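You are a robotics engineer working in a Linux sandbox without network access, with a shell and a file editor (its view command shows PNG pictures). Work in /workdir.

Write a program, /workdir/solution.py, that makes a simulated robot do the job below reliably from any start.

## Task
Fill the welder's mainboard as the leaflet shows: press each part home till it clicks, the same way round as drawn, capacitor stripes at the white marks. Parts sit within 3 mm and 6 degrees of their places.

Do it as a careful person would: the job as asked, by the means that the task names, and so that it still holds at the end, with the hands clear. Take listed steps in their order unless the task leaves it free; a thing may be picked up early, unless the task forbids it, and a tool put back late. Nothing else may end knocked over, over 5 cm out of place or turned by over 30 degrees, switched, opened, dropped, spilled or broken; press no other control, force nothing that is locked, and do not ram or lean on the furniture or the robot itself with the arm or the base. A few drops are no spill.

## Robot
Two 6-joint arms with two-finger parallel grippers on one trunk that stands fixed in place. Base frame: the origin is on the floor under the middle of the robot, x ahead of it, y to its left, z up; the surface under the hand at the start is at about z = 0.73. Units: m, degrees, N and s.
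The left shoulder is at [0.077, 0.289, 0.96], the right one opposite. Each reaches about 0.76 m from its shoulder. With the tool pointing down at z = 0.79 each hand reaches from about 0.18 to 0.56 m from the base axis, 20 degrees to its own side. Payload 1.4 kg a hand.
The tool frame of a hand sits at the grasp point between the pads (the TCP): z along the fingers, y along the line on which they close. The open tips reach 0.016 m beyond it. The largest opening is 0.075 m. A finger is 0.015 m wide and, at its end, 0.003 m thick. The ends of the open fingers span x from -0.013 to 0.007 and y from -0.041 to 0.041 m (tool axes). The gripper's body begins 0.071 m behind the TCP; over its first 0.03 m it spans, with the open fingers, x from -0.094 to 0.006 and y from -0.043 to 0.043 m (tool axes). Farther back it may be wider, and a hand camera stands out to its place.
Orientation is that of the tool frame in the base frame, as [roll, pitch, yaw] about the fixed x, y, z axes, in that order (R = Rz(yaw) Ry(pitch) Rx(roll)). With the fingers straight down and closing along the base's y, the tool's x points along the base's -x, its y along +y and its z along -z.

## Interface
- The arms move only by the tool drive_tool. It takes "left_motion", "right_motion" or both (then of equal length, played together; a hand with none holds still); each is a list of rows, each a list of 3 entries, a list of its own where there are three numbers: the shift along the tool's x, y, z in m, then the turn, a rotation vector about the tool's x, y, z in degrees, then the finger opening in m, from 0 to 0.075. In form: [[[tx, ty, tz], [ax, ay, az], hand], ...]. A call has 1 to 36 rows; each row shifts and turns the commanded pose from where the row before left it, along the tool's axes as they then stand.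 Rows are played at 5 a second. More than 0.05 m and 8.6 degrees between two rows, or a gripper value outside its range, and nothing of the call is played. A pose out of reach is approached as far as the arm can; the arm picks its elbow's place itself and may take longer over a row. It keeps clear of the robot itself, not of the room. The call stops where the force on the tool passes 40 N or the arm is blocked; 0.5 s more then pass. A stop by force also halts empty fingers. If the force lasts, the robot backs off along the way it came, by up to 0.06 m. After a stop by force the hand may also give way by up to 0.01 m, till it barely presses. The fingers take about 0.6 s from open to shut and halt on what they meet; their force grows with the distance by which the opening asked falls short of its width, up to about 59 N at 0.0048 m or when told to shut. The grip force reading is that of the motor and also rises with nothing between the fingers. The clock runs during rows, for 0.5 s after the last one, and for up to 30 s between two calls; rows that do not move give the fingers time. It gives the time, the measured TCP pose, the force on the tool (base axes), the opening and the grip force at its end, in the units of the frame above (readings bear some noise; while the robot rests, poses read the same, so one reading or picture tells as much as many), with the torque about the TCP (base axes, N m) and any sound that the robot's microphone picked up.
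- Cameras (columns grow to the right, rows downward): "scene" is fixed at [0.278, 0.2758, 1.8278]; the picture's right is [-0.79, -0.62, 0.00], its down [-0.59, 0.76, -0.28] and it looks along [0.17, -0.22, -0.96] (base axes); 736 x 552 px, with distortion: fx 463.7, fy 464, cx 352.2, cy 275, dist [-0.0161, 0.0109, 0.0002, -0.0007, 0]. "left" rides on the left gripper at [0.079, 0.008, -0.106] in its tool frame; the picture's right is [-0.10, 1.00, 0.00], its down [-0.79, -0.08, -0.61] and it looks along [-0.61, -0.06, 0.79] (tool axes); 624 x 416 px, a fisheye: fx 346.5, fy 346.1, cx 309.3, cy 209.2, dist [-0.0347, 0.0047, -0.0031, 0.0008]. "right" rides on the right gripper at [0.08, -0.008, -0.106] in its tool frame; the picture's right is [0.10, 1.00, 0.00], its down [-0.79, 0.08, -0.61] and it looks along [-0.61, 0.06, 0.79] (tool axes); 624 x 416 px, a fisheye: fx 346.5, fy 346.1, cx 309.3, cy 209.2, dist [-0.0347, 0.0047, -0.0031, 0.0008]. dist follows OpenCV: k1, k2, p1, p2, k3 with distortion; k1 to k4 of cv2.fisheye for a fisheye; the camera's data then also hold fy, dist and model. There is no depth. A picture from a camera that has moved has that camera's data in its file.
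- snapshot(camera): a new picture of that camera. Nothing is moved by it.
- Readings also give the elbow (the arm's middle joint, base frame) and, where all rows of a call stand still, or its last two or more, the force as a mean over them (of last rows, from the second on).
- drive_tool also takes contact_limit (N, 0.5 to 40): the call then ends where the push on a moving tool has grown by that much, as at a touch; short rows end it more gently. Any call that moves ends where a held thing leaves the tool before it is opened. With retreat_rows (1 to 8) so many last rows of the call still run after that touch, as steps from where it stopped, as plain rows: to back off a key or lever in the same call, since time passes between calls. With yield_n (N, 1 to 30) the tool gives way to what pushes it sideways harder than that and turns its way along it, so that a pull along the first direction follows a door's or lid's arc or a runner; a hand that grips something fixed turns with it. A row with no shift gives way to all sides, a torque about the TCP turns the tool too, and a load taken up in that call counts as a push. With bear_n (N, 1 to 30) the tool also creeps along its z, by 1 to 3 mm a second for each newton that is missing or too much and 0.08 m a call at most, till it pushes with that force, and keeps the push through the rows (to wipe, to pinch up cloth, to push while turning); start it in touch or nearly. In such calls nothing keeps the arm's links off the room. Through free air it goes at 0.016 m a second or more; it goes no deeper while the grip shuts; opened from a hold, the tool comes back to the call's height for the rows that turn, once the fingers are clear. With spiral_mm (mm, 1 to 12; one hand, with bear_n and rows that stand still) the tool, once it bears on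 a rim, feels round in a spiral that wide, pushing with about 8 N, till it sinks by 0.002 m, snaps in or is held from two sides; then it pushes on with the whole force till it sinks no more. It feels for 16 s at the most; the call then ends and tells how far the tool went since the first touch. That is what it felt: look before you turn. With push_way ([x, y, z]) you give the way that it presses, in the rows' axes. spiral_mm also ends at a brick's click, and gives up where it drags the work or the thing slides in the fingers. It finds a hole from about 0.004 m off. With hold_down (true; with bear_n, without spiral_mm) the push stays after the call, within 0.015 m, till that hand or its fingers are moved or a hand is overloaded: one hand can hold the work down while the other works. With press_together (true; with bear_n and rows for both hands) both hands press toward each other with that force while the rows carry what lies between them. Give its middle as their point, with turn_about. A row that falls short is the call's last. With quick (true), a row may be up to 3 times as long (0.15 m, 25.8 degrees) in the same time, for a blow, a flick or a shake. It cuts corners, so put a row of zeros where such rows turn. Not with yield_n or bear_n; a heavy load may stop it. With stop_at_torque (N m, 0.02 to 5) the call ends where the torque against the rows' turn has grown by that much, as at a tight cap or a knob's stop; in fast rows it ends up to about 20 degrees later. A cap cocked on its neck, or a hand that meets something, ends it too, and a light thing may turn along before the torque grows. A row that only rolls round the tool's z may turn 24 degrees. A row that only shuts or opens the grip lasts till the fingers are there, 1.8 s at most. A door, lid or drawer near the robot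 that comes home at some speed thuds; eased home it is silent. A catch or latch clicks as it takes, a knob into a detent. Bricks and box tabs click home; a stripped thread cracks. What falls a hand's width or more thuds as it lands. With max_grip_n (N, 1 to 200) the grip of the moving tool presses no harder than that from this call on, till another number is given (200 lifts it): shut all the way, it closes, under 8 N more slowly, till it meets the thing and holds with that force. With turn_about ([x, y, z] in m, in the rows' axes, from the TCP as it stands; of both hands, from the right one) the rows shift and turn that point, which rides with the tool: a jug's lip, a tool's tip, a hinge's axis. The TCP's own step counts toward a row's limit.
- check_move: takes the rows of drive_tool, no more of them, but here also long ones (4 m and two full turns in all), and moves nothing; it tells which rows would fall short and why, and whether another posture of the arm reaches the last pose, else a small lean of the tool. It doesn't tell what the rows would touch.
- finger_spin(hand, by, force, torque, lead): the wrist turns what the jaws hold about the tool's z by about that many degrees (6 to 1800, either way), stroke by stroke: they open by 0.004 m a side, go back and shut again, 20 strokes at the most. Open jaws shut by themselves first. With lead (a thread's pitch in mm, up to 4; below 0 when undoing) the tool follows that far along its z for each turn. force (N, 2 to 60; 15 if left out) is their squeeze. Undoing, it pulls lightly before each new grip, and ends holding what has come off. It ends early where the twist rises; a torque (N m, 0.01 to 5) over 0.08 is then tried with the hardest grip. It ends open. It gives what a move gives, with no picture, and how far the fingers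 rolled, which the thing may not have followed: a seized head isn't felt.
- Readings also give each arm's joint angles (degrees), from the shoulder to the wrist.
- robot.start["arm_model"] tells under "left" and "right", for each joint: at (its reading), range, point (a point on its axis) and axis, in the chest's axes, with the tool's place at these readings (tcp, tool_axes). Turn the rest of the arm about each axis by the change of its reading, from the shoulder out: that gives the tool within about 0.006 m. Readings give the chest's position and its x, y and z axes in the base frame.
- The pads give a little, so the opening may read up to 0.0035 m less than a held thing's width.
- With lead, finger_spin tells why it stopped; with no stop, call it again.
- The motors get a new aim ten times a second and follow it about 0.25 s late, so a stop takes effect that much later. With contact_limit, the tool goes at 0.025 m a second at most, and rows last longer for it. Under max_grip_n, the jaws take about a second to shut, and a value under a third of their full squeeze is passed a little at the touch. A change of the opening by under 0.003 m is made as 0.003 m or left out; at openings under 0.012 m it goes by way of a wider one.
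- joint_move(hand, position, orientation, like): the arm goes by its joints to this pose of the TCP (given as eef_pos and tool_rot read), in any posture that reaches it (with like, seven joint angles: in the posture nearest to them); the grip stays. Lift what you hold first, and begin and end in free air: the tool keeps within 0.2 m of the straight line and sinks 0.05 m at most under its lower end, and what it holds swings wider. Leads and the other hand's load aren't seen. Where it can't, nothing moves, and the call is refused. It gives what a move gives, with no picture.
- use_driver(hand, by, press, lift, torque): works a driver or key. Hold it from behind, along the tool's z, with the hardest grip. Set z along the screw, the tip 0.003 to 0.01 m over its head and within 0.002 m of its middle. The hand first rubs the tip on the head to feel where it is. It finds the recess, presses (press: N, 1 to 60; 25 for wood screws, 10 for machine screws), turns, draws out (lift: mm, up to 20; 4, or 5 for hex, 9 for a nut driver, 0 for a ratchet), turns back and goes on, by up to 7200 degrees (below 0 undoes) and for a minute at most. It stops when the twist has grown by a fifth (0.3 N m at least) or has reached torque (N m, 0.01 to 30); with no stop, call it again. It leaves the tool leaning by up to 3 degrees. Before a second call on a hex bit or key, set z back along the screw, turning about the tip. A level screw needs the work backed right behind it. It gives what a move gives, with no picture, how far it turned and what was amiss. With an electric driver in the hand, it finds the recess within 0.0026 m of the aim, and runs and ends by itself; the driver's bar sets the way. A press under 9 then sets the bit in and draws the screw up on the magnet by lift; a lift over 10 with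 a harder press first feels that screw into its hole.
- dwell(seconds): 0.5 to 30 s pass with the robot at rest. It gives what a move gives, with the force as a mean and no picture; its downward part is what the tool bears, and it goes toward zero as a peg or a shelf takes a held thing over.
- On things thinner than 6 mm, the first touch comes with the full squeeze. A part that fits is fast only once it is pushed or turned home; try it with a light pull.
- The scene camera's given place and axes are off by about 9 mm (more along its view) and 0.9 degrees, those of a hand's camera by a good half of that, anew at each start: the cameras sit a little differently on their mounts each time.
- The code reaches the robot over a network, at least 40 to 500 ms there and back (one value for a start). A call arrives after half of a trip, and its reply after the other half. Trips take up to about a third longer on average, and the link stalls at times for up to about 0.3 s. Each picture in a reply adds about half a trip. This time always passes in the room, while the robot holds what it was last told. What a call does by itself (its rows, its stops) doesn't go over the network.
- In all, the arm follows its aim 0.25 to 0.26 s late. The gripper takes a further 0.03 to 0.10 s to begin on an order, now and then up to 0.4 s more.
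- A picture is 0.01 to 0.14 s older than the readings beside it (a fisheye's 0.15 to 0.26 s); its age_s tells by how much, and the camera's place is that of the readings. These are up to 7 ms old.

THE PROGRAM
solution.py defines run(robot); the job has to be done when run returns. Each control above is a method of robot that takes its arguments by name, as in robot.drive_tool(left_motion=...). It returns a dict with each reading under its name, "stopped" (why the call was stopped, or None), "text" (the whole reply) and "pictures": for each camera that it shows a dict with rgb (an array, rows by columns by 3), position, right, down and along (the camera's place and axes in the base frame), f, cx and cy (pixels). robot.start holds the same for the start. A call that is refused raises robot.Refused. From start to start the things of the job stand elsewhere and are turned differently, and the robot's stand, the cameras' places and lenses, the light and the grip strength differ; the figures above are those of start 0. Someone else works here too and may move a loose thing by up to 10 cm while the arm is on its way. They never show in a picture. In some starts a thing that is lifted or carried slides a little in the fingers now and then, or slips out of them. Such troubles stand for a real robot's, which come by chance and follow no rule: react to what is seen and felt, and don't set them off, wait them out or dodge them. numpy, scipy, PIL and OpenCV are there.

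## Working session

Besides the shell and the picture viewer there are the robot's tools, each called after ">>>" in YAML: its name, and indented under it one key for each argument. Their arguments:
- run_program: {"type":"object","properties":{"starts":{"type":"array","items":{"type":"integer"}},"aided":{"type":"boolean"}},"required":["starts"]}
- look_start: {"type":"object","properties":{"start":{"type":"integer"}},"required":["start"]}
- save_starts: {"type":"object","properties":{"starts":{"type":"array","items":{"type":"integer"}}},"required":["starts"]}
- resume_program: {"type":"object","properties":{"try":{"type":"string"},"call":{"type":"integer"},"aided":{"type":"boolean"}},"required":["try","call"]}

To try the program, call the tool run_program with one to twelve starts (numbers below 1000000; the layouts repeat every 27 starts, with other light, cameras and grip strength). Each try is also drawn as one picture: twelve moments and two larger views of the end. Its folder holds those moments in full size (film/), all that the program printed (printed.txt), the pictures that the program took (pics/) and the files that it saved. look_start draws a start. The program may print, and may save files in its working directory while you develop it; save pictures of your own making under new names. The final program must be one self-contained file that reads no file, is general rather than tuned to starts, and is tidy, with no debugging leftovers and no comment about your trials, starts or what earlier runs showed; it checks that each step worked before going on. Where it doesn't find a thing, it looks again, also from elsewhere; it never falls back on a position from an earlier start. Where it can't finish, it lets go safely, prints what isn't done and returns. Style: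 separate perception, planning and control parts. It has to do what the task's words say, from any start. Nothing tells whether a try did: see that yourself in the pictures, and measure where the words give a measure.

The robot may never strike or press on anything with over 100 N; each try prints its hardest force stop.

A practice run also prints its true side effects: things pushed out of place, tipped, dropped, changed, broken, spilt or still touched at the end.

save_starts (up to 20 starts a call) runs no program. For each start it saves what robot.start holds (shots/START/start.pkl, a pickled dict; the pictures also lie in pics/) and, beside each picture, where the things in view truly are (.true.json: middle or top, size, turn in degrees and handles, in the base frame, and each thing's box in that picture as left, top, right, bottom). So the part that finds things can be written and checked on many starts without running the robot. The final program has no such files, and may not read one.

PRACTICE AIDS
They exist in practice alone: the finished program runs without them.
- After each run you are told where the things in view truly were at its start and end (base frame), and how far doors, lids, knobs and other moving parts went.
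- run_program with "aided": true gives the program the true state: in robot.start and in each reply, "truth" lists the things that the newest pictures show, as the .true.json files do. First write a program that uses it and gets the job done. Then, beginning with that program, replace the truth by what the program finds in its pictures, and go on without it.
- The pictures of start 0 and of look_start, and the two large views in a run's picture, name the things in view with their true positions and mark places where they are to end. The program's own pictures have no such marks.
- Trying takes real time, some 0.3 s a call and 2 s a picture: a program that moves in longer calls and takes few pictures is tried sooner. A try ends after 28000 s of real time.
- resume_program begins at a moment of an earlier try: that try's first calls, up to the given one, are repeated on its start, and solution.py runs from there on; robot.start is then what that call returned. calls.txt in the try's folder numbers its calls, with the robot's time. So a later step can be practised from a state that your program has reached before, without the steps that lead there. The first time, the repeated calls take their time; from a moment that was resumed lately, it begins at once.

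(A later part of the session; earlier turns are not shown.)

```bash
cd /workdir/dev; cat src/d_kinematics.py src/f_control.py; cat exp3.py log.py mk.sh lib.py data.py fake.py models.py
```

```text
# --------------------------------------------------------------- Arm model

JOINTS = [0, 1, 3, 4, 5, 6]
ELBOW_MIN = 25 * DEG


class Chain:
    """Forward and inverse kinematics of one arm, as its motors read."""

    def __init__(self, start, hand):
        model = start["arm_model"][hand]
        chest = pose(start["chest position"], np.array(start["chest axes"]).T)
        self.zero = np.radians(model["at"])[JOINTS]
        self.limits = np.radians(model["range"])[JOINTS].T
        self.limits[0, 2] = ELBOW_MIN
        self.points = apply(chest, np.array(model["point"])[JOINTS])
        axes = np.array(model["axis"])[JOINTS] @ chest[:3, :3].T
        self.axes = axes / np.linalg.norm(axes, axis=1, keepdims=True)
        tool = chest @ pose(model["tcp"], np.array(model["tool_axes"]).T)
        self.tool = pose(tool[:3, 3], turn(turn_vector(tool[:3, :3])))

    def solve(self, joints):
        """Tool pose and its Jacobian in the base axes."""
        frame, axes, points = np.eye(4), [], []
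        for axis, point, angle in zip(self.axes, self.points, joints - self.zero):
            axes.append(frame[:3, :3] @ axis)
            points.append(apply(frame, point))
            rotation = turn(axis * angle)
            frame = frame @ pose(point - rotation @ point, rotation)
        frame = frame @ self.tool
        axes = np.array(axes)
        return frame, np.vstack([np.cross(axes, frame[:3, 3] - points).T, axes.T])

    def forward(self, joints):
        return self.solve(joints)[0]

    def reach(self, goal, joints):
        """Joints nearest to the goal pose, and how far they miss it."""
        weight = np.array([1, 1, 1, 0.3, 0.3, 0.3])
        for _ in range(30):
            frame, jacobian = self.solve(joints)
            error = weight * pose_error(frame, goal)
            jacobian = weight[:, None] * jacobian
            step = np.linalg.solve(jacobian.T @ jacobian + 1e-5 * np.eye(6), jacobian.T @ error)
            step *= min(1.0, 0.4 / max(np.abs(step).max(), 1e-9))
            moved = np.clip(joints + step, *self.limits)
            if np.abs(moved - joints).max() < 1e-5:
                break
            joints = moved
        return joints, np.linalg.norm(error)

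    def read(self, reply, hand):
        """Joint angles refined by the finer reading of the tool's pose."""
        joints = np.radians(reply[hand + "_joint angles"])[JOINTS]
        frame, jacobian = self.solve(joints)
        error = pose_error(frame, read_pose(reply, hand))
        weight = spread(0.08, 0.05)
        normal = jacobian.T @ weight @ jacobian + np.eye(6) / (0.04 * DEG) ** 2
        return joints + np.linalg.solve(normal, jacobian.T @ weight @ error)


def pose_error(frame, goal):
    """Shift and turn from a pose to a goal, in the base axes."""
    return np.r_[goal[:3, 3] - frame[:3, 3], turn_vector(goal[:3, :3] @ frame[:3, :3].T)]


def read_pose(reply, hand):
    rotation = Rotation.from_euler("xyz", reply[hand + "_tool_rot"], degrees=True)
    return pose(reply[hand + "_eef_pos"], rotation.as_matrix())


class Calibration:
    """Each arm's joint and tool offsets and the board's pose, filtered from sightings of the board."""

    def __init__(self, chains):
        self.chains = chains
        self.slots = {hand: np.arange(12) + 12 * k for k, hand in enumerate(chains)}
        self.state = np.zeros(30)
        arm = np.r_[np.array([1.5, 0.7, 0.7, 2, 2, 2]) * DEG, [1.5 * MM] * 2, 2.5 * MM, [0.3 * DEG] * 3]
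        board = np.r_[0.1, 0.1, 6 * MM, 0.1 * DEG, 0.1 * DEG, 20 * DEG]
        self.covariance = np.diag(np.r_[arm, arm, board] ** 2)
        self.board = None

    def offsets(self, hand):
        values = self.state[self.slots[hand]]
        return values[:6], step_pose(values[6:])

    def tool(self, hand, links):
        """The true tool pose, and its Jacobian in the base axes."""
        joints, tip = self.offsets(hand)
        frame, jacobian = self.chains[hand].solve(links + joints)
        return frame @ tip, jacobian

    def reach(self, hand, goal, links):
        joints, tip = self.offsets(hand)
        reached, miss = self.chains[hand].reach(goal @ inverse(tip), links + joints)
        return reached - joints, miss

    def sight(self, hand, links, seen, information):
        """Take in the board's pose as seen in the tool's frame; False if it can't be right."""
        if self.board is None:
            found = self.tool(hand, links)[0] @ seen
            self.board = upright((*found[:2, 3], TABLE + BOARD_HEIGHT), yaw_of(found))
        tool, jacobian = self.tool(hand, links)
        error = step_between(tool @ seen, self.board)
        lever = adjoint(inverse(seen))
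        slope = np.zeros((6, 30))
        slope[:, self.slots[hand]] = -lever @ np.c_[adjoint(pose(rotation=tool[:3, :3].T)) @ jacobian, np.eye(6)]
        slope[:, 24:] = np.eye(6)
        noise = 4 * np.linalg.inv(information + spread(50, 20)) + lever @ np.linalg.inv(spread(0.7, 0.15)) @ lever.T
        weight = np.linalg.inv(slope @ self.covariance @ slope.T + noise)
        if error @ weight @ error > 100:
            return False
        gain = self.covariance @ slope.T @ weight
        step = -gain @ error
        self.state += step
        self.board = self.board @ step_pose(step[24:])
        self.covariance -= gain @ slope @ self.covariance
        return True


# ----------------------------------------------------------------- Control

WIDEST = 0.075
STIFFNESS = np.array([80.0, 80, 80, 10, 10, 10])
# How far a command must lead its link to drag it backward and forward.
FRICTION = np.radians([[-0.58, -2.25, -0.9, -1.3, -1.22, -0.94], [0.56, 1.75, 0.8, 1.15, 1.17, 0.94]])
# Play between motor and link, and the lead at which it is taken up.
PLAY = np.radians([[0.19, 0.08, 0, 0, 0.12, 0.09], [0.15, 1.6, 1, 1, 1, 0.85]])
SMALLEST_MOVE = np.radians([0.04, 0.04, 0.08, 0.06, 0.06, 0.1])


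class Arm:
    """One arm, moved joint by joint with its friction made up for."""

    def __init__(self, robot, hand, calibration):
        self.robot, self.hand, self.calibration = robot, hand, calibration
        self.chain = calibration.chains[hand]
        self.friction = FRICTION.copy()
        self.jaw = WIDEST
        self.correction = np.eye(4)
        self.command = self.chain.read(robot.start, hand)
        self.aim = self.chain.forward(self.command)
        self.take(robot.start)

    def take(self, reply):
        self.reply = reply
        self.joints = self.chain.read(reply, self.hand)
        self.links = self.joints - PLAY[0] * np.clip((self.command - self.joints) / PLAY[1], -1, 1)
        self.opening = reply[self.hand + "_opening"]

    def tool(self, links=None):
        return self.correction @ self.calibration.tool(self.hand, self.links if links is None else links)[0]

    def jacobian(self, links, point):
        """How a point that rides with the tool moves and turns, in the base axes."""
        frame, jacobian = self.calibration.tool(self.hand, links)
        return adjoint(pose(-frame[:3, :3] @ point)) @ jacobian

    def reach(self, goal, links=None):
        return self.calibration.reach(self.hand, inverse(self.correction) @ goal,
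                                      self.links if links is None else links)

    def jump(self, joints):
        """Let the arm find its own way to these joints; the command is then known exactly."""
        frame = self.chain.forward(joints)
        position = frame[:3, 3].round(4)
        angles = Rotation.from_matrix(frame[:3, :3]).as_euler("xyz", degrees=True).round(1)
        like = np.insert(np.degrees(joints), 2, 0)
        self.robot.joint_move(hand=self.hand, position=position.tolist(), orientation=angles.tolist(),
                              like=like.round(1).tolist())
        self.aim = pose(position, Rotation.from_euler("xyz", angles, degrees=True).as_matrix())
        self.command = joints
        self.take(self.robot.dwell(seconds=0.6))

    def rows_to(self, command):
        """Rows that take the commanded pose to these joints, rounded as the robot rounds them."""
        goal, rows = self.chain.forward(command), []
        step = step_between(self.aim, goal)
        count = int(max(np.linalg.norm(step[:3]) / 0.047, np.linalg.norm(step[3:]) / (8 * DEG))) + 1
        for left in range(count, 0, -1):
            step = step_between(self.aim, goal) / left
            shift, angles = step[:3].round(4), np.degrees(step[3:]).round(2)
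            self.aim = self.aim @ pose(shift, turn(np.radians(angles)))
            rows.append([shift.tolist(), angles.tolist(), round(float(self.jaw), 4)])
        self.command = command
        return rows

    def play(self, commands):
        """Send joint commands, five a second; False if the robot cut them short."""
        rows = [entry for command in commands for entry in self.rows_to(command)]
        self.heard = ""
        for first in range(0, len(rows), 36):
            self.take(self.robot.drive_tool(**{self.hand + "_motion": rows[first:first + 36]}))
            self.heard += self.reply["text"]
            if self.reply["stopped"] or "out of reach" in self.reply["text"]:
                self.jump(self.joints)
                return False
        return True

    def lead(self, sides):
        return np.where(sides > 0, self.friction[1], self.friction[0])

    def slack(self, share=0.6):
        """A command under which no joint slips."""
        middle = self.friction.mean(axis=0)
        return self.links + middle + share * (np.clip(self.command - self.links, *self.friction) - middle)

    def follow(self, path, learn=True):
        """Take the links along a path of joint angles."""
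        commands, resting = [], self.slack()
        held, sides, run = self.links, np.zeros(6), np.zeros(6)
        for links in path:
            move = links - held
            moving = (np.abs(move) > SMALLEST_MOVE) | (move * sides > 0)
            turning = moving & (move * sides <= 0)
            sides = np.where(moving, np.sign(move), sides)
            if turning.any() and not commands:
                commands.append(np.where(turning, held + 0.85 * self.lead(sides), resting))
            run = np.where(turning, 0, run) + moving * np.abs(move)
            held = np.where(moving, links, held)
            commands.append(np.where(sides == 0, resting, held + self.lead(sides)))
        done = self.play(commands + commands[-1:])
        if done and learn:
            miss = np.clip(held - self.links, -0.6 * DEG, 0.6 * DEG) * (run > 0.5 * DEG)
            self.friction += 0.4 * miss * [sides < 0, sides > 0]
            self.friction = np.clip(self.friction, FRICTION - 0.9 * DEG, FRICTION + 0.9 * DEG)
        return done

    def glide(self, *legs):
        """Move the tool in straight lines; a leg is a goal pose and a step length."""
        path, links, start = [], self.links, self.tool()
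        for goal, pace in legs:
            step = step_between(start, goal)
            count = int(max(np.linalg.norm(step[:3]), 0.3 * np.linalg.norm(step[3:])) / pace) + 2
            for share in np.arange(1, count + 1) / count:
                links = self.reach(blend(start, goal, 0.4 * share + 0.3 * (1 - np.cos(np.pi * share))), links)[0]
                path.append(links)
            start = goal
        return self.follow(path)

    def set_jaw(self, opening):
        self.jaw = min(opening, WIDEST)
        return self.play([self.slack(0.85)] * 2)


class Eye:
    """A hand's camera."""

    def __init__(self, robot, arm):
        self.robot, self.arm, self.gripper = robot, arm, Gripper(arm.hand)
        data = robot.start["pictures"][arm.hand]
        self.lens = Lens(data)
        camera = pose(data["position"], np.array([data["right"], data["down"], data["along"]]).T)
        self.mount = inverse(pose(camera[:3, 3], turn(turn_vector(camera[:3, :3])))) @ read_pose(robot.start, arm.hand)
        self.mount_prior = carried(spread((2.8, 2.8, 5.5), 0.4), self.mount)
        self.settle_mount(self.view(data))

    def view(self, data):
        return View(self.lens, data["rgb"], self.arm.tool(), self.mount, self.gripper.pieces(self.arm.opening))

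    def look(self):
        return self.view(self.robot.snapshot(camera=self.arm.hand)["pictures"][self.arm.hand])

    def settle_mount(self, view):
        fit = view.find_mount(self.mount, self.mount_prior)
        if fit.likeness > 0.55:
            self.mount, self.mount_prior = fit.frame, self.mount_prior + 0.1 * fit.information
        return fit


def run(robot):
    H=('left','right'); cal=Calibration({h:Chain(robot.start,h) for h in H}); arms={h:Arm(robot,h,cal) for h in H}; eyes={h:Eye(robot,arms[h]) for h in H}; scene=Scene()
    sg=dict(left=1,right=-1)
    for h in H: arms[h].jump(arms[h].reach(tool_pose((.32,sg[h]*.46,.96)))[0])
    for h in H:
        a,e=arms[h],eyes[h]; a.jaw=0
        for k,(x,y,z,yaw,tilt) in enumerate(((.36,.20,.96,-22,14),(.50,.10,.92,0,15),(.50,.30,.94,0,8),(.49,.47,.94,0,8),(.34,.27,.95,0,0),(.33,.46,.95,0,0))):
            a.glide((tool_pose((x,sg[h]*y,z),sg[h]*yaw*DEG,tilt*DEG),.04)); v=e.look()
            if k==0:
                m=e.mount; f=e.settle_mount(v); print(h,'mount',f.likeness,step_between(m,e.mount)*1e3); v=View(v.lens,v.image,a.tool(),e.mount,v.hand.pieces); scene.board=v.guess_board(); print('guess',scene.board[:3,3],yaw_of(scene.board)/DEG)
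            f=v.fit_board(scene,rough=k<3); d=step_between(v.camera@f.frame,scene.board)
            ok=f.likeness>.6 and cal.sight(h,a.links,inverse(e.mount)@f.frame,f.information); scene.board=cal.board
            print(h,k,round(f.likeness,2),f.support,ok,(d*np.repeat([1e3,57.3],3)).round(1),(pose_error(a.tool(),tool_pose((x,sg[h]*y,z),sg[h]*yaw*DEG,tilt*DEG))[:3]*1e3).round(1)); note('survey',hand=h,k=k)
    print(cal.board[:3,3],yaw_of(cal.board)/DEG,np.degrees(cal.state[:6]).round(2),(cal.state[6:9]*1e3).round(1),np.degrees(cal.state[12:18]).round(2),(cal.state[18:21]*1e3).round(1))
    note('cal',state=cal.state,board=cal.board)


import pickle as _pk, time as _time, traceback as _tb
_LOG=[]; _N=[0]
def note(tag,**k): _LOG.append((tag,_N[0],k))
class _Rec:
    def __init__(s,robot): s.r=robot; s.start=robot.start; s.Refused=robot.Refused
    def __getattr__(s,name):
        def call(**k):
            rep=getattr(s.r,name)(**k); _N[0]+=1
            note('call',name=name,args=k,reply={a:({c:{x:y for x,y in p.items() if x!='rgb'} for c,p in b.items()} if a=='pictures' and b else b) for a,b in rep.items()})
            return rep
        return call
_view=Eye.view
def _v(s,data):
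    v=_view(s,data); v.n=_N[0]; note('view',hand=s.arm.hand,tool=s.arm.tool(),mount=s.mount,opening=s.arm.opening,links=s.arm.links,joints=s.arm.joints,command=s.arm.command); return v
Eye.view=_v
_run=run
def run(robot):
    t=_time.process_time()
    try: _run(_Rec(robot))
    finally:
        _pk.dump((robot.start,_LOG),open('log.pkl','wb')); print('cpu',round(_time.process_time()-t))
#!/bin/bash
# usage: mk.sh files...  -> solution.py
cd /workdir/dev; cat "$@" > ../solution.py; python3 -m py_compile ../solution.py
import glob,pickle,sys
for _f in sorted(glob.glob('/workdir/dev/src/*.py')): exec(compile(open(_f).read(),_f,'exec'))
from data import *
np.set_printoptions(precision=2,suppress=True,linewidth=220)
import pickle,numpy as np,cv2
def load(run):
    return pickle.load(open(f'/workdir/runs/{run}/log.pkl','rb'))
def bgr(p): return np.ascontiguousarray(p['rgb'][:,:,::-1])
def montage(ims,n,f='/tmp/a.png'):
    h=max(i.shape[0] for i in ims);w=max(i.shape[1] for i in ims)
    ims=[cv2.copyMakeBorder(i,0,h-i.shape[0],0,w-i.shape[1],0) for i in ims]
    while len(ims)%n: ims.append(np.zeros_like(ims[0]))
    cv2.imwrite(f,np.vstack([np.hstack(ims[i:i+n]) for i in range(0,len(ims),n)]))
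def plot(series,W=300,H=260,title='',dots=True,xl=None,yl=None):
    im=np.full((H,W,3),255,np.uint8); X=np.concatenate([s[0] for s in series]); Y=np.concatenate([s[1] for s in series])
    x0,x1=xl or (X.min(),X.max()); y0,y1=yl or (Y.min(),Y.max()); cols=[(200,0,0),(0,0,220),(0,150,0),(200,0,200),(0,150,200),(150,150,0),(0,0,0),(120,120,120)]
    f=lambda x,y:(int(8+(x-x0)/(x1-x0+1e-12)*(W-16)),int(H-8-(y-y0)/(y1-y0+1e-12)*(H-26)))
    cv2.line(im,f(x0,0),f(x1,0),(200,200,200)); cv2.line(im,f(0,y0),f(0,y1),(200,200,200))
    for k,(x,y) in enumerate(series):
        P=np.array([f(*p) for p in zip(x,y)]); cv2.polylines(im,[P],False,cols[k%8],1,cv2.LINE_AA)
        if dots:
            for p in P: cv2.circle(im,tuple(int(a) for a in p),1,cols[k%8],-1)
    cv2.putText(im,f'{title} x{x0:.1f}..{x1:.1f} y{y0:.2f}..{y1:.2f}',(2,11),0,.38,(0,0,0)); cv2.rectangle(im,(0,0),(W-1,H-1),(0,0,0)); return im
import sys,pickle; sys.path.insert(0,'/workdir'); import solution as S, numpy as np
from scipy.spatial.transform import Rotation
st=pickle.load(open('/workdir/shots/0/start.pkl','rb'))
class R:
    Refused=ValueError; start=st
    def __getattr__(s,n): return lambda **k: st
import os; os.chdir('/tmp'); S.run(R())
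# parametric models for fitting
from lib import *
MAT=(125,160,195);PCB=(45,135,70);BLACK=(50,50,48);FLOOR=(85,85,88);GOLD=(170,135,60);WHITE=(215,215,210);METAL=(195,195,195);NAVY=(60,80,120);COPPER=(170,85,35)
TEAL=(45,150,145);ORANGE=(205,105,40);YELLOW=(210,175,40);BLUE=(45,60,115);RED=(175,50,45);BRASS=(190,160,75);AMBER=(200,185,125);GREY=(70,70,70)
import lib; lib.MAT=MAT
def socket(p,colour,n):
    x,y=p['x'],p['y']
    return walls(x,y,p['L']-2*p['t'],p['W']-2*p['t'],p['t'],0,p['h'],colour)+[block(x,y,p['L']-2*p['t'],p['W']-2*p['t'],0,.3,FLOOR)]+[block(x+o,y,p['cw'],p['cl'],0,.5,GOLD) for o in row(n,p['pitch'])]
def S(x,y,L,W,n,pitch,cl,col): return (lambda p:socket(p,col,n)),dict(x=x,y=y,L=L,W=W,t=2.5,h=5,cw=3,cl=cl,pitch=pitch)
def ring(p):
    x,y=p['x'],p['y']
    return collar(x,y,p['D']-2*p['t'],p['t'],p['h'],BLACK)+[block(x,y-p['my'],p['mw'],p['ml'],0,.1,WHITE),block(x,y-p['ty'],p['tw'],p['tl'],p['t0'],p['t1'],WHITE)]
def holder(p):
    x,y=p['x'],p['y'];o=[block(x,y,p['L'],p['W'],0,p['h'],BLACK)]
    for a in(-1,1):
        for b in(-1,1):
            cx,cy=x+a*p['dx'],y+b*p['dy']
            o+=[block(cx,cy,p['cw'],p['gap'],p['h'],p['fl'],COPPER)]+[block(cx,cy+s*(p['gap']+p['t'])/2,p['cw'],p['t'],p['h'],p['top'],COPPER) for s in(-1,1)]
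    return o
def frame_(p):
    o=[block(0,0,p['L'],p['W'],-1.6,0,PCB)]
    for s in(-1,1):
        o+=[block(0,s*(p['ri']+p['ro'])/2,p['RL'],p['ro']-p['ri'],p['rb'],p['rt'],METAL),block(0,s*(p['li']+p['ri'])/2,p['RL'],p['ri']-p['li'],p['rb'],p['lt'],METAL)]
        o+=[block(s*(p['bi']+p['bo'])/2,0,p['bo']-p['bi'],p['BW'],p['tz'],p['bt'],NAVY),block(s*(p['wi']+p['wo'])/2,0,p['wo']-p['wi'],p['WW'],p['bt'],p['rb'],NAVY)]
    return o
BOARD={'frame':(frame_,dict(L=340,W=200,ri=100.5,ro=104,RL=370,rb=-7,rt=2,li=94,lt=-1.6,bi=150,bo=190,BW=230,tz=-32,bt=-24,wi=155,wo=168,WW=205)),
 'K1':S(-140,4,30,24,3,7.7,13,BLACK),'K2':S(-92,4,30,24,3,7.7,13,BLACK),'D1':S(-40,4,34,28,3,9,16,BLACK),
 'T1':S(78,66,43,36,4,8,22,BLACK),'L1':S(138,66,35,22,3,9.6,11,BLACK),'G1':S(126,17,55,18,6,6.2,7,WHITE),'G2':S(126,-23,55,18,6,6.2,7,WHITE),
 'C5':S(-56,-62,39,19,4,7.3,9,BLACK),'C6':S(2,-62,39,19,4,7.3,9,BLACK),'X1':S(68,-72,44,19,4,8,9,TEAL),'X2':S(134,-72,25,19,2,11.3,9,ORANGE),
 'F':(holder,dict(x=-130,y=-60,L=49,W=48,h=2,dx=14,dy=14,cw=7,gap=11.5,t=1.5,fl=3,top=10))}
for i,x in enumerate((-138,-86,-34,18)): BOARD['C%d'%(i+1)]=(ring,dict(x=x,y=66,D=41.5,t=2.5,h=5,my=26,mw=12,ml=8,ty=20,tw=12,tl=2,t0=.5,t1=5.3))
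for i,x in enumerate((12,60)): BOARD['Q%d'%(i+1)]=(lambda p:[block(p['x'],p['y'],p['L'],p['W'],0,p['h'],BLACK)],dict(x=x,y=4,L=16,W=5,h=22))
def show(pic,bodies,window=None,zoomf=1,match=True):
    w=np.array([0,0,624,416]) if window is None else window
    v=Rendering(pic.lens,bodies,w,pic.up,2); im=crop(pic.image,w)
    m=v.paint(v.match_colours(im,1) if match else v.colours)
    big=lambda a:cv2.resize(np.clip(a,0,255).astype(np.uint8)[::-1,::-1,::-1],None,fx=zoomf,fy=zoomf,interpolation=cv2.INTER_CUBIC)
    o=big(im).copy(); P=cv2.resize(v.patch[::-1,::-1].astype(np.float32),o.shape[1::-1],interpolation=cv2.INTER_NEAREST)
    e=np.zeros(P.shape,bool); e[1:]|=P[1:]!=P[:-1]; e[:,1:]|=P[:,1:]!=P[:,:-1]
    o[e]=(o[e]*0.4+np.array([255,0,255])*0.6)
    return big(im),big(m),o
LENS=Lens(pickle.load(open('/workdir/shots/0/start.pkl','rb'))['pictures']['left'])
def tp(r,h): return pose(r[h+'_eef_pos'],Rotation.from_euler('xyz',r[h+'_tool_rot'],degrees=True).as_matrix())
def cp(p): return pose(p['position'],np.array([p['right'],p['down'],p['along']]).T)
def shot(s): return pickle.load(open(f'/workdir/shots/{s}/start.pkl','rb'))
```

>>> run_program:
  starts: [0,1,2,3,4,5]

```text
start 0: the program ran to its end; ended at 44 s after 28 calls; force stops 0; side effects: none; picture: runs/009_start0/film.png
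truly, at the start (base frame, m): bus capacitor middle [0.546, 0.264, 0.755], turned -77.0 degrees; bus capacitor middle [0.67, 0.212, 0.755], turned -53.0 degrees; bus capacitor middle [0.564, 0.36, 0.755], turned -100.0 degrees; bus capacitor middle [0.558, 0.471, 0.755], turned -115.0 degrees; auxiliary transformer middle [0.532, -0.234, 0.751], turned -78.0 degrees; mains choke middle [0.661, -0.194, 0.753], turned -91.0 degrees; plug-in relay middle [0.398, 0.205, 0.747], turned -120.0 degrees; plug-in relay middle [0.368, 0.284, 0.747], turned -96.0 degrees; diode bridge middle [0.462, 0.386, 0.739], turned -110.0 degrees; clip-on heat sink middle [0.402, -0.161, 0.748], turned -86.0 degrees; clip-on heat sink middle [0.418, -0.315, 0.748], turned -100.0 degrees; gate driver card middle [0.368, -0.359, 0.752], turned -54.0 degrees; gate driver card middle [0.579, -0.382, 0.752], turned -83.0 degrees; board fuse middle [0.465, 0.319, 0.735], turned -112.0 degrees; board fuse middle [0.44, 0.242, 0.735], turned -84.0 degrees; fuse cover middle [0.422, 0.464, 0.742], turned -81.0 degrees
truly, at the end (base frame, m): bus capacitor middle [0.546, 0.264, 0.755], turned -77.0 degrees; bus capacitor middle [0.67, 0.212, 0.755], turned -53.0 degrees; bus capacitor middle [0.564, 0.36, 0.755], turned -100.0 degrees; bus capacitor middle [0.558, 0.471, 0.755], turned -115.0 degrees; auxiliary transformer middle [0.532, -0.234, 0.751], turned -78.0 degrees; mains choke middle [0.661, -0.194, 0.753], turned -91.0 degrees; plug-in relay middle [0.398, 0.205, 0.747], turned -120.0 degrees; plug-in relay middle [0.368, 0.284, 0.747], turned -96.0 degrees; diode bridge middle [0.462, 0.386, 0.739], turned -110.0 degrees; clip-on heat sink middle [0.402, -0.161, 0.748], turned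 -86.0 degrees; clip-on heat sink middle [0.418, -0.315, 0.748], turned -100.0 degrees; gate driver card middle [0.368, -0.359, 0.752], turned -54.0 degrees; gate driver card middle [0.579, -0.382, 0.752], turned -83.0 degrees; board fuse middle [0.465, 0.319, 0.735], turned -112.0 degrees; board fuse middle [0.44, 0.242, 0.735], turned -84.0 degrees; fuse cover middle [0.422, 0.464, 0.742], turned -81.0 degrees
left mount 0.7938838 [ -0.76793419   0.28301326  -0.1760819   -1.57822776 -11.65866899
   4.2927029 ]
guess [0.52510166 0.02394728 0.762     ] -92.90744018554688
left 0 0.83 16510 True [-8.6 -1.9  4.1 -0.9 -1.1 -0.5] [4.4 2.2 4.3]
left 1 0.82 32164 True [ 5.3  1.6 -2.1  0.5  0.1 -0.3] [-0.8  3.5  3.5]
left 2 0.81 19830 True [ 0.8  6.5  1.2  0.1 -0.2  0.3] [ 0.2 -2.9  1.6]
left 3 0.89 7405 True [ 4.   2.1  1.2  0.1 -0.4  0.5] [ 1.   0.9 -2.1]
left 4 0.84 16722 True [ 1.9 -0.9  3.   0.2 -0.1 -0.2] [ 2.3 -2.2 -0.3]
left 5 0.89 10100 True [-0.   6.7  4.4  0.6 -0.3  0.6] [ 2.3 -0.2  3. ]
right mount 0.8368418 [ -1.06095955  -0.1112591   -0.08936574   0.27830246 -14.18566623
  -3.58037204]
guess [ 0.50084096 -0.01359183  0.762     ] -87.05516219139099
right 0 0.18 13272 False [29.8 40.7 17.4  2.6  4.3 -2.4] [ 1.9 -2.4  5.3]
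right 1 0.85 29184 True [-3.3  8.6  2.8  2.3  2.  -1. ] [-8.2 -7.8  2.1]
right 2 0.84 16268 True [-1.3  5.3  4.6 -0.3  0.3 -0.4] [ 2.1  1.7 -2.6]
right 3 0.87 5637 True [-0.8  6.6  5.6  0.   0.3 -0. ] [ 2.2  0.1 -0.5]
right 4 0.79 14826 True [ 1.1  0.1  2.4  0.6 -0.2 -0.1] [ 0.9  0.1 -3.6]
right 5 0.87 8134 True [ 1.7  7.   4.6  0.5  0.1 -0.5] [-0.1  0.9  2.3]
[0.52663649 0.0248136  0.75580308] -89.10141831970051 [-1.26  0.42  0.87 -0.07 -1.07  2.25] [ 0.1  0.2 -3.4] [ 0.21  0.22  0.17 -2.2  -1.5   1.2 ] [ 1.4 -3.5 -0.8]
cpu 8

start 1: the program ran to its end; ended at 46 s after 28 calls; force stops 0; side effects: none; picture: runs/009_start1/film.png
truly, at the start (base frame, m): bus capacitor middle [0.567, 0.251, 0.755], turned -78.0 degrees; bus capacitor middle [0.592, 0.368, 0.755], turned -116.0 degrees; bus capacitor middle [0.591, 0.429, 0.755], turned -94.0 degrees; bus capacitor middle [0.6, 0.511, 0.755], turned -74.0 degrees; auxiliary transformer middle [0.613, -0.206, 0.751], turned -70.0 degrees; mains choke middle [0.566, -0.284, 0.753], turned -61.0 degrees; plug-in relay middle [0.395, 0.207, 0.747], turned -82.0 degrees; plug-in relay middle [0.505, 0.258, 0.747], turned -73.0 degrees; diode bridge middle [0.33, 0.337, 0.739], turned -120.0 degrees; clip-on heat sink middle [0.4, -0.131, 0.748], turned -97.0 degrees; clip-on heat sink middle [0.533, -0.189, 0.748], turned -105.0 degrees; gate driver card middle [0.489, -0.276, 0.752], turned -78.0 degrees; gate driver card middle [0.563, -0.395, 0.752], turned -124.0 degrees; board fuse middle [0.504, 0.323, 0.735], turned -85.0 degrees; board fuse middle [0.472, 0.381, 0.735], turned -108.0 degrees; fuse cover middle [0.482, 0.506, 0.742], turned -77.0 degrees
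truly, at the end (base frame, m): bus capacitor middle [0.567, 0.251, 0.755], turned -78.0 degrees; bus capacitor middle [0.592, 0.368, 0.755], turned -116.0 degrees; bus capacitor middle [0.591, 0.429, 0.755], turned -94.0 degrees; bus capacitor middle [0.6, 0.511, 0.755], turned -74.0 degrees; auxiliary transformer middle [0.613, -0.206, 0.751], turned -70.0 degrees; mains choke middle [0.566, -0.284, 0.753], turned -61.0 degrees; plug-in relay middle [0.395, 0.207, 0.747], turned -82.0 degrees; plug-in relay middle [0.505, 0.258, 0.747], turned -73.0 degrees; diode bridge middle [0.33, 0.337, 0.739], turned -120.0 degrees; clip-on heat sink middle [0.4, -0.131, 0.748], turned -97.0 degrees; clip-on heat sink middle [0.533, -0.189, 0.748], turned -105.0 degrees; gate driver card middle [0.489, -0.276, 0.752], turned -78.0 degrees; gate driver card middle [0.563, -0.395, 0.752], turned -124.0 degrees; board fuse middle [0.504, 0.323, 0.735], turned -85.0 degrees; board fuse middle [0.472, 0.381, 0.735], turned -108.0 degrees; fuse cover middle [0.482, 0.506, 0.742], turned -77.0 degrees
left mount 0.8360589 [-0.42602942 -0.02777639 -0.04076392 -3.21466859 -4.16083021 -5.25544432]
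guess [0.50327623 0.02373521 0.762     ] -88.54532873630524
left 0 0.8 19140 True [ -4.8 -14.   12.    4.    1.4   0.8] [-11.7  -1.4  -0.6]
left 1 0.79 38620 True [-1.3  1.4 -1.6 -0.1  0.4 -0.2] [-1.7 -7.6  3.3]
left 2 0.81 24474 True [ 1.6  3.2  3.5  0.  -0.7  0.2] [0.2 9.5 3. ]
left 3 0.86 8516 True [ 5.6  1.5  4.6  0.3 -0.8  0.1] [ 0.3  2.9 -3.1]
left 4 0.8 17964 True [ 1.4  2.5  4.1  0.5 -0.3 -0.1] [ 0.1  2.3 -4.5]
left 5 0.83 10180 True [ 2.   2.9  3.2  0.2 -0.7  0.1] [1.5 0.9 1.9]
right mount 0.8655939 [ -0.90899028  -0.16140776  -0.1229962    1.22838164 -13.84099545
  -5.32259811]
guess [ 0.51400805 -0.05989952  0.762     ] -87.5614595413208
right 0 0.41 13856 False [25.6 -9.8  9.9  1.2 -1.2 -2. ] [ 0.8 -0.2  4.1]
right 1 0.85 29380 True [10.3  9.5  2.8  0.6  0.6 -3.2] [-5.6  6.  -0.4]
right 2 0.84 16988 True [-2.8  2.5  5.6  0.2  0.4 -0.2] [3.8 5.6 0.3]
right 3 0.88 5730 True [-2.2 -0.1  6.5 -0.3  0.5  0.4] [ 5.3  2.3 -2.4]
right 4 0.75 14872 True [-0.7  3.3  3.6  0.8  0.2 -0.4] [ 0.3 -1.1 -3.6]
right 5 0.83 8780 True [ 2.5  2.1  4.9  0.4 -0.1 -0.2] [-1.2 -0.7  3. ]
[0.53005605 0.01186781 0.76052587] -91.2833262293674 [ 1.54  0.38 -0.63 -1.7   1.94 -0.98] [ 0.3 -1.5 -3.3] [-1.48 -0.06 -0.24  0.51 -0.69  1.81] [ 1.1 -0.2 -0.8]
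cpu 8

start 2: the program ran to its end; ended at 42 s after 28 calls; force stops 0; side effects: none; picture: runs/009_start2/film.png
truly, at the start (base frame, m): bus capacitor middle [0.629, 0.289, 0.755], turned -72.0 degrees; bus capacitor middle [0.541, 0.323, 0.755], turned -106.0 degrees; bus capacitor middle [0.604, 0.411, 0.755], turned -69.0 degrees; bus capacitor middle [0.484, 0.394, 0.755], turned -74.0 degrees; mains choke middle [0.634, -0.33, 0.753], turned -116.0 degrees; plug-in relay middle [0.408, 0.16, 0.747], turned -83.0 degrees; plug-in relay middle [0.601, 0.229, 0.747], turned -82.0 degrees; diode bridge middle [0.331, 0.31, 0.739], turned -56.0 degrees; clip-on heat sink middle [0.393, -0.128, 0.748], turned -97.0 degrees; clip-on heat sink middle [0.485, -0.218, 0.748], turned -94.0 degrees; gate driver card middle [0.489, -0.326, 0.752], turned -72.0 degrees; gate driver card middle [0.482, -0.412, 0.752], turned -124.0 degrees; board fuse middle [0.297, 0.155, 0.735], turned -65.0 degrees; board fuse middle [0.339, 0.24, 0.735], turned -128.0 degrees; fuse cover middle [0.375, 0.489, 0.742], turned -104.0 degrees; snubber capacitor middle [0.558, -0.214, 0.747], turned -63.0 degrees
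truly, at the end (base frame, m): bus capacitor middle [0.629, 0.289, 0.755], turned -72.0 degrees; bus capacitor middle [0.541, 0.323, 0.755], turned -106.0 degrees; bus capacitor middle [0.604, 0.411, 0.755], turned -69.0 degrees; bus capacitor middle [0.484, 0.394, 0.755], turned -74.0 degrees; auxiliary transformer middle [0.612, -0.194, 0.751], turned -90.0 degrees; mains choke middle [0.634, -0.33, 0.753], turned -116.0 degrees; plug-in relay middle [0.408, 0.16, 0.747], turned -83.0 degrees; plug-in relay middle [0.601, 0.229, 0.747], turned -82.0 degrees; diode bridge middle [0.331, 0.31, 0.739], turned -56.0 degrees; clip-on heat sink middle [0.393, -0.128, 0.748], turned -97.0 degrees; clip-on heat sink middle [0.485, -0.218, 0.748], turned -94.0 degrees; gate driver card middle [0.489, -0.326, 0.752], turned -72.0 degrees; gate driver card middle [0.482, -0.412, 0.752], turned -124.0 degrees; board fuse middle [0.297, 0.155, 0.735], turned -65.0 degrees; board fuse middle [0.339, 0.24, 0.735], turned -128.0 degrees; fuse cover middle [0.375, 0.489, 0.742], turned -104.0 degrees
left mount 0.7967605 [-0.65926518  0.33493117 -0.15917701 -0.09872544 -9.48750708  6.04885239]
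guess [0.54391307 0.00722587 0.762     ] -90.5648422241211
left 0 0.83 15786 True [ -3.4   7.4 -14.2  -2.4   2.7  -0.3] [ 10.9 -10.    5.6]
left 1 0.78 33304 True [-1.4  1.  -2.4  0.2  0.8 -0.3] [4.1 6.1 4.6]
left 2 0.8 21288 True [ 3.2  5.5  1.  -0.2 -0.4  0.6] [-0.6 -0.9  1.7]
left 3 0.88 7968 True [ 6.7  0.7  0.5 -0.  -0.6  0.3] [ 0.2 -6.7 -3.6]
left 4 0.83 17868 True [-0.7  2.3  2.3  0.4  0.1 -0.1] [ 3.7  3.3 -4.2]
left 5 0.87 10696 True [-0.3  7.7  3.8  0.7 -0.4  0.4] [2.3 0.2 0.1]
right mount 0.82780945 [-0.61939854 -0.1095829  -0.0853758  -1.33320398 -9.91728019 -4.21313269]
guess [0.54504973 0.00650564 0.762     ] -93.06649017333984
right 0 0.72 13614 True [10.5  4.4 -2.8 -0.8 -0.5 -0.6] [ 9.1 -1.9  4.5]
right 1 0.85 30524 True [-0.3  1.9 -3.8 -0.  -0.4  0.6] [-2.9  2.2  2.1]
right 2 0.85 16090 True [-1.8  3.9  0.8 -0.1 -0.2 -0.4] [ 4.1  3.9 -1.7]
right 3 0.89 4238 True [-1.2  2.   3.1 -0.3  0.   0.2] [2.2 2.8 0.1]
right 4 0.77 15786 True [-1.3  0.7  3.1  0.4  0.  -0. ] [ 5.1  1.7 -3. ]
right 5 0.84 8005 True [ 1.7  2.7  5.   0.3  0.  -0.4] [0.6 0.5 2.1]
[0.51376488 0.02340087 0.75909611] -89.60440546895508 [ 0.21  0.75 -0.23  4.01  1.93  0.48] [-0.2 -0.6 -2.2] [ 0.16 -0.05  0.88  1.21 -0.76 -2.67] [ 1.5  1.1 -2.2]
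cpu 8

start 3: the program ran to its end; ended at 48 s after 28 calls; force stops 0; side effects: none; picture: runs/009_start3/film.png
truly, at the start (base frame, m): bus capacitor middle [0.602, 0.265, 0.755], turned -125.0 degrees; bus capacitor middle [0.618, 0.353, 0.755], turned -55.0 degrees; bus capacitor middle [0.52, 0.38, 0.755], turned -73.0 degrees; bus capacitor middle [0.624, 0.474, 0.755], turned -106.0 degrees; auxiliary transformer middle [0.591, -0.248, 0.751], turned -112.0 degrees; mains choke middle [0.659, -0.327, 0.753], turned -88.0 degrees; plug-in relay middle [0.474, 0.259, 0.747], turned -62.0 degrees; plug-in relay middle [0.477, 0.323, 0.747], turned -83.0 degrees; diode bridge middle [0.31, 0.384, 0.739], turned -112.0 degrees; clip-on heat sink middle [0.381, -0.224, 0.748], turned -64.0 degrees; clip-on heat sink middle [0.433, -0.271, 0.748], turned -68.0 degrees; gate driver card middle [0.528, -0.266, 0.752], turned -111.0 degrees; gate driver card middle [0.571, -0.369, 0.752], turned -89.0 degrees; board fuse middle [0.52, 0.279, 0.735], turned -67.0 degrees; board fuse middle [0.402, 0.356, 0.735], turned -67.0 degrees; fuse cover middle [0.519, 0.449, 0.742], turned -87.0 degrees
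truly, at the end (base frame, m): bus capacitor middle [0.602, 0.265, 0.755], turned -125.0 degrees; bus capacitor middle [0.618, 0.353, 0.755], turned -55.0 degrees; bus capacitor middle [0.52, 0.38, 0.755], turned -73.0 degrees; bus capacitor middle [0.624, 0.474, 0.755], turned -106.0 degrees; auxiliary transformer middle [0.591, -0.248, 0.751], turned -112.0 degrees; mains choke middle [0.659, -0.327, 0.753], turned -88.0 degrees; plug-in relay middle [0.474, 0.259, 0.747], turned -62.0 degrees; plug-in relay middle [0.477, 0.323, 0.747], turned -83.0 degrees; diode bridge middle [0.31, 0.384, 0.739], turned -112.0 degrees; clip-on heat sink middle [0.381, -0.224, 0.748], turned -64.0 degrees; clip-on heat sink middle [0.433, -0.271, 0.748], turned -68.0 degrees; gate driver card middle [0.528, -0.266, 0.752], turned -111.0 degrees; gate driver card middle [0.571, -0.369, 0.752], turned -89.0 degrees; board fuse middle [0.52, 0.279, 0.735], turned -67.0 degrees; board fuse middle [0.402, 0.356, 0.735], turned -67.0 degrees; fuse cover middle [0.519, 0.449, 0.742], turned -87.0 degrees
left mount 0.806448 [-0.51122375  0.13680383 -0.0564484  -0.42666311 -4.89950156  1.71217148]
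guess [0.51451975 0.03511138 0.762     ] -91.39210510253906
left 0 0.81 17474 True [-12.6  -9.7  11.1   1.   -1.1  -0.5] [-0.8  4.2  1.9]
left 1 0.81 35384 True [-0.6 -0.1 -3.  -0.1  0.3 -0. ] [-0.7  0.8  3.1]
left 2 0.8 21099 True [ 3.   1.5  2.8 -0.  -0.5 -0.3] [ 0.1 -0.5 -0.1]
left 3 0.9 6512 True [ 3.7 -0.5  2.8  0.2 -0.3 -0.1] [ 1.7 -1.9 -1.2]
left 4 0.83 17304 True [-1.1  4.5  3.1  0.5 -0.1  0.3] [-1.1  1.2 -6.9]
left 5 0.87 9210 True [ 0.9  1.5  3.6  0.4 -0.4 -0.3] [ 0.8 -1.4  1.4]
right mount 0.84640175 [ -0.92627461  -0.26213943  -0.2472607    0.28046802 -13.81532048
  -4.27405532]
guess [ 0.4935708  -0.02935892  0.762     ] -87.27067971229553
right 0 0.77 14916 True [ 37.4 -22.   23.4   3.9   2.8   1.6] [ -9.4 -11.6  -0.7]
right 1 0.84 32948 True [ 0.7  1.5 -3.6 -0.1 -0.6  0. ] [1.  2.4 4.9]
right 2 0.84 16096 True [-2.   6.4  3.5 -0.1  0.2 -0. ] [1.6 1.6 0.4]
right 3 0.88 4839 True [-0.4  3.   6.5 -0.3  0.3  0.2] [ 2.6 -0.1  1.3]
right 4 0.78 15020 True [ 0.2  4.6  5.   0.7  0.1 -0.2] [ 1.7  1.  -5.7]
right 5 0.83 8061 True [1.3 3.6 4.2 0.3 0.1 0. ] [ 1.3 -0.   0.1]
[0.53309167 0.0281169  0.76283777] -89.21107018523988 [-1.35  0.4  -0.74  0.08 -1.13  0.32] [ 0.3  1.6 -5.3] [ 0.05 -0.13  0.19 -3.15 -2.16  0.78] [ 0.9 -0.4 -5.6]
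cpu 8

start 4: the program ran to its end; ended at 43 s after 28 calls; force stops 0; side effects: none; picture: runs/009_start4/film.png
truly, at the start (base frame, m): bus capacitor middle [0.573, 0.232, 0.755], turned -79.0 degrees; bus capacitor middle [0.654, 0.267, 0.755], turned -65.0 degrees; bus capacitor middle [0.541, 0.399, 0.755], turned -92.0 degrees; bus capacitor middle [0.601, 0.404, 0.755], turned -126.0 degrees; auxiliary transformer middle [0.6, -0.22, 0.751], turned -96.0 degrees; mains choke middle [0.543, -0.311, 0.753], turned -101.0 degrees; plug-in relay middle [0.4, 0.192, 0.747], turned -94.0 degrees; plug-in relay middle [0.572, 0.334, 0.747], turned -76.0 degrees; diode bridge middle [0.424, 0.385, 0.739], turned -96.0 degrees; clip-on heat sink middle [0.438, -0.255, 0.748], turned -110.0 degrees; clip-on heat sink middle [0.493, -0.324, 0.748], turned -92.0 degrees; gate driver card middle [0.448, -0.316, 0.752], turned -68.0 degrees; gate driver card middle [0.526, -0.418, 0.752], turned -66.0 degrees; board fuse middle [0.313, 0.178, 0.735], turned -111.0 degrees; board fuse middle [0.377, 0.262, 0.735], turned -92.0 degrees; fuse cover middle [0.481, 0.496, 0.742], turned -105.0 degrees
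truly, at the end (base frame, m): bus capacitor middle [0.573, 0.232, 0.755], turned -79.0 degrees; bus capacitor middle [0.654, 0.267, 0.755], turned -65.0 degrees; bus capacitor middle [0.541, 0.399, 0.755], turned -92.0 degrees; bus capacitor middle [0.601, 0.404, 0.755], turned -126.0 degrees; auxiliary transformer middle [0.6, -0.22, 0.751], turned -96.0 degrees; mains choke middle [0.543, -0.311, 0.753], turned -101.0 degrees; plug-in relay middle [0.4, 0.192, 0.747], turned -94.0 degrees; plug-in relay middle [0.572, 0.334, 0.747], turned -76.0 degrees; diode bridge middle [0.424, 0.385, 0.739], turned -96.0 degrees; clip-on heat sink middle [0.438, -0.255, 0.748], turned -110.0 degrees; clip-on heat sink middle [0.493, -0.324, 0.748], turned -92.0 degrees; gate driver card middle [0.448, -0.316, 0.752], turned -68.0 degrees; gate driver card middle [0.526, -0.418, 0.752], turned -66.0 degrees; board fuse middle [0.313, 0.178, 0.735], turned -111.0 degrees; board fuse middle [0.377, 0.262, 0.735], turned -92.0 degrees; fuse cover middle [0.481, 0.496, 0.742], turned -105.0 degrees
left mount 0.7683655 [-0.4279984   0.19446796 -0.09120232 -0.3268558  -5.78709699  3.96624809]
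guess [0.53556371 0.01332243 0.762     ] -87.81229615211487
left 0 0.84 15964 True [ 0.   2.6 -2.  -0.1  1.8  1.2] [ 1.8 -3.   3.8]
left 1 0.83 34032 True [-3.1  3.  -3.5  0.1  0.5 -0.2] [ 0.9 -2.2  6.2]
left 2 0.81 20724 True [ 2.   4.3  0.9 -0.1 -0.3  0.5] [2.1 0.4 1.7]
left 3 0.87 8241 True [ 4.8  4.   3.   0.2 -0.6  0.2] [ 5.9 -2.6 -1.5]
left 4 0.83 15926 True [ 2.2  1.2  4.2  0.5 -0.2 -0.2] [ 2.7  2.  -4.9]
left 5 0.86 10134 True [-0.5  5.3  4.5  0.5 -0.3  0.4] [3.2 0.8 1.7]
right mount 0.8115829 [ -0.7398145   -0.25073602  -0.19275454   1.59729792 -10.77193091
  -3.06216562]
guess [ 0.51690209 -0.08442959  0.762     ] -79.95188617706299
right 0 0.12 18582 False [-51.1  44.6  40.5 -16.4   8.9   2.2] [0.6 0.1 5. ]
right 1 0.85 31164 True [-5.7  6.4  0.1  3.1 -0.3  1.6] [ -8.8 -11.6   0.1]
right 2 0.84 16614 True [-0.4  3.5  2.5  0.1 -0.1 -0.5] [ 3.2  1.1 -1.4]
right 3 0.89 5191 True [-1.1  1.2  4.8 -0.2  0.1  0. ] [ 3.9  2.7 -1.9]
right 4 0.76 15856 True [-0.8  2.   3.4  0.6  0.1 -0.1] [-0.9  0.1 -3.2]
right 5 0.84 8301 True [ 1.5  4.   4.6  0.5 -0.2 -0.4] [-0.1 -0.1  1.6]
[0.52707863 0.02670631 0.75758488] -88.87551837348552 [-0.59  0.67 -0.06  1.22  1.06 -0.75] [ 0.3 -1.4 -2.7] [ 1.16  0.13 -0.35 -1.97  0.65 -0.87] [ 1.6 -0.5 -0.5]
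cpu 8

start 5: the program ran to its end; ended at 56 s after 28 calls; force stops 0; side effects: none; picture: runs/009_start5/film.png
truly, at the start (base frame, m): bus capacitor middle [0.579, 0.24, 0.755], turned -72.0 degrees; bus capacitor middle [0.586, 0.305, 0.755], turned -123.0 degrees; bus capacitor middle [0.547, 0.367, 0.755], turned -81.0 degrees; bus capacitor middle [0.563, 0.509, 0.755], turned -124.0 degrees; auxiliary transformer middle [0.65, -0.253, 0.751], turned -128.0 degrees; mains choke middle [0.578, -0.295, 0.753], turned -70.0 degrees; plug-in relay middle [0.504, 0.272, 0.747], turned -91.0 degrees; plug-in relay middle [0.47, 0.324, 0.747], turned -93.0 degrees; diode bridge middle [0.481, 0.398, 0.739], turned -114.0 degrees; clip-on heat sink middle [0.578, -0.202, 0.748], turned -128.0 degrees; clip-on heat sink middle [0.526, -0.295, 0.748], turned -97.0 degrees; gate driver card middle [0.464, -0.338, 0.752], turned -86.0 degrees; gate driver card middle [0.538, -0.433, 0.752], turned -89.0 degrees; board fuse middle [0.38, 0.273, 0.735], turned -129.0 degrees; board fuse middle [0.34, 0.335, 0.735], turned -99.0 degrees; fuse cover middle [0.385, 0.415, 0.742], turned -78.0 degrees
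truly, at the end (base frame, m): bus capacitor middle [0.579, 0.24, 0.755], turned -72.0 degrees; bus capacitor middle [0.586, 0.305, 0.755], turned -123.0 degrees; bus capacitor middle [0.547, 0.367, 0.755], turned -81.0 degrees; bus capacitor middle [0.563, 0.509, 0.755], turned -124.0 degrees; auxiliary transformer middle [0.65, -0.253, 0.751], turned -128.0 degrees; mains choke middle [0.578, -0.295, 0.753], turned -70.0 degrees; plug-in relay middle [0.504, 0.272, 0.747], turned -91.0 degrees; plug-in relay middle [0.47, 0.324, 0.747], turned -93.0 degrees; diode bridge middle [0.481, 0.398, 0.739], turned -114.0 degrees; clip-on heat sink middle [0.578, -0.202, 0.748], turned -128.0 degrees; clip-on heat sink middle [0.526, -0.295, 0.748], turned -97.0 degrees; gate driver card middle [0.464, -0.338, 0.752], turned -86.0 degrees; gate driver card middle [0.538, -0.433, 0.752], turned -89.0 degrees; board fuse middle [0.38, 0.273, 0.735], turned -129.0 degrees; board fuse middle [0.34, 0.335, 0.735], turned -99.0 degrees; fuse cover middle [0.385, 0.415, 0.742], turned -78.0 degrees
left mount 0.79851663 [-0.32193904  0.21667861 -0.12658018 -1.16591494 -4.6180211   1.10907479]
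guess [0.53448665 0.00754714 0.762     ] -89.61005625128746
left 0 0.81 17452 True [ 4.   4.2 -3.6 -0.7  1.3  0.7] [ 4.3 -3.5  5.2]
left 1 0.8 33944 True [-0.2 -0.1 -1.7 -0.2  0.4  0.1] [ 0.1 -0.5  2.2]
left 2 0.81 20847 True [ 2.7  0.3  1.6 -0.2 -0.4 -0.3] [ 0.8 -2.9 -0. ]
left 3 0.86 7641 True [ 6.1  0.4  2.6  0.3 -0.5 -0.1] [ 4.9 -3.  -1.9]
left 4 0.81 17742 True [-0.3  2.4  1.9  0.5  0.   0.2] [ 0.7  0.2 -4.6]
left 5 0.85 10212 True [ 0.2 -0.7  3.9  0.4 -0.2 -0.3] [2.4 0.2 3. ]
right mount 0.82008994 [ -0.98915107  -0.34754464  -0.24024564  -0.39733298 -15.6591856
  -9.70020329]
guess [ 0.4925729  -0.03545809  0.762     ] -85.58333539962769
right 0 0.25 14842 False [35.7  3.4 -9.   7.8 -2.7 -0.3] [1.3 0.6 5.1]
right 1 0.87 31172 True [-18.3   4.   12.4   2.1   4.1  -1. ] [ -5.1 -18.1  -2.2]
right 2 0.85 15922 True [-0.2  8.2  2.1  0.5 -0.2  0. ] [ 2.5  1.7 -2.1]
right 3 0.9 4399 True [ 1.3  1.8  4.5 -0.2 -0.   0.2] [ 2.5 -0.3 -1.3]
right 4 0.79 15672 True [ 1.6  6.   4.9  1.  -0.  -0.4] [-0.5  0.3 -5.9]
right 5 0.82 7828 True [ 2.1  1.6  2.7  0.4 -0.3  0.1] [0.8 0.1 0.8]
[0.52720477 0.03606911 0.76290179] -88.4250657165142 [-1.53  0.04 -0.07  2.05  0.62 -0.02] [ 0.   1.7 -3.5] [ 0.84  0.16 -0.68 -2.61 -3.37  1.76] [ 2.3 -4.  -3.5]
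cpu 9
```

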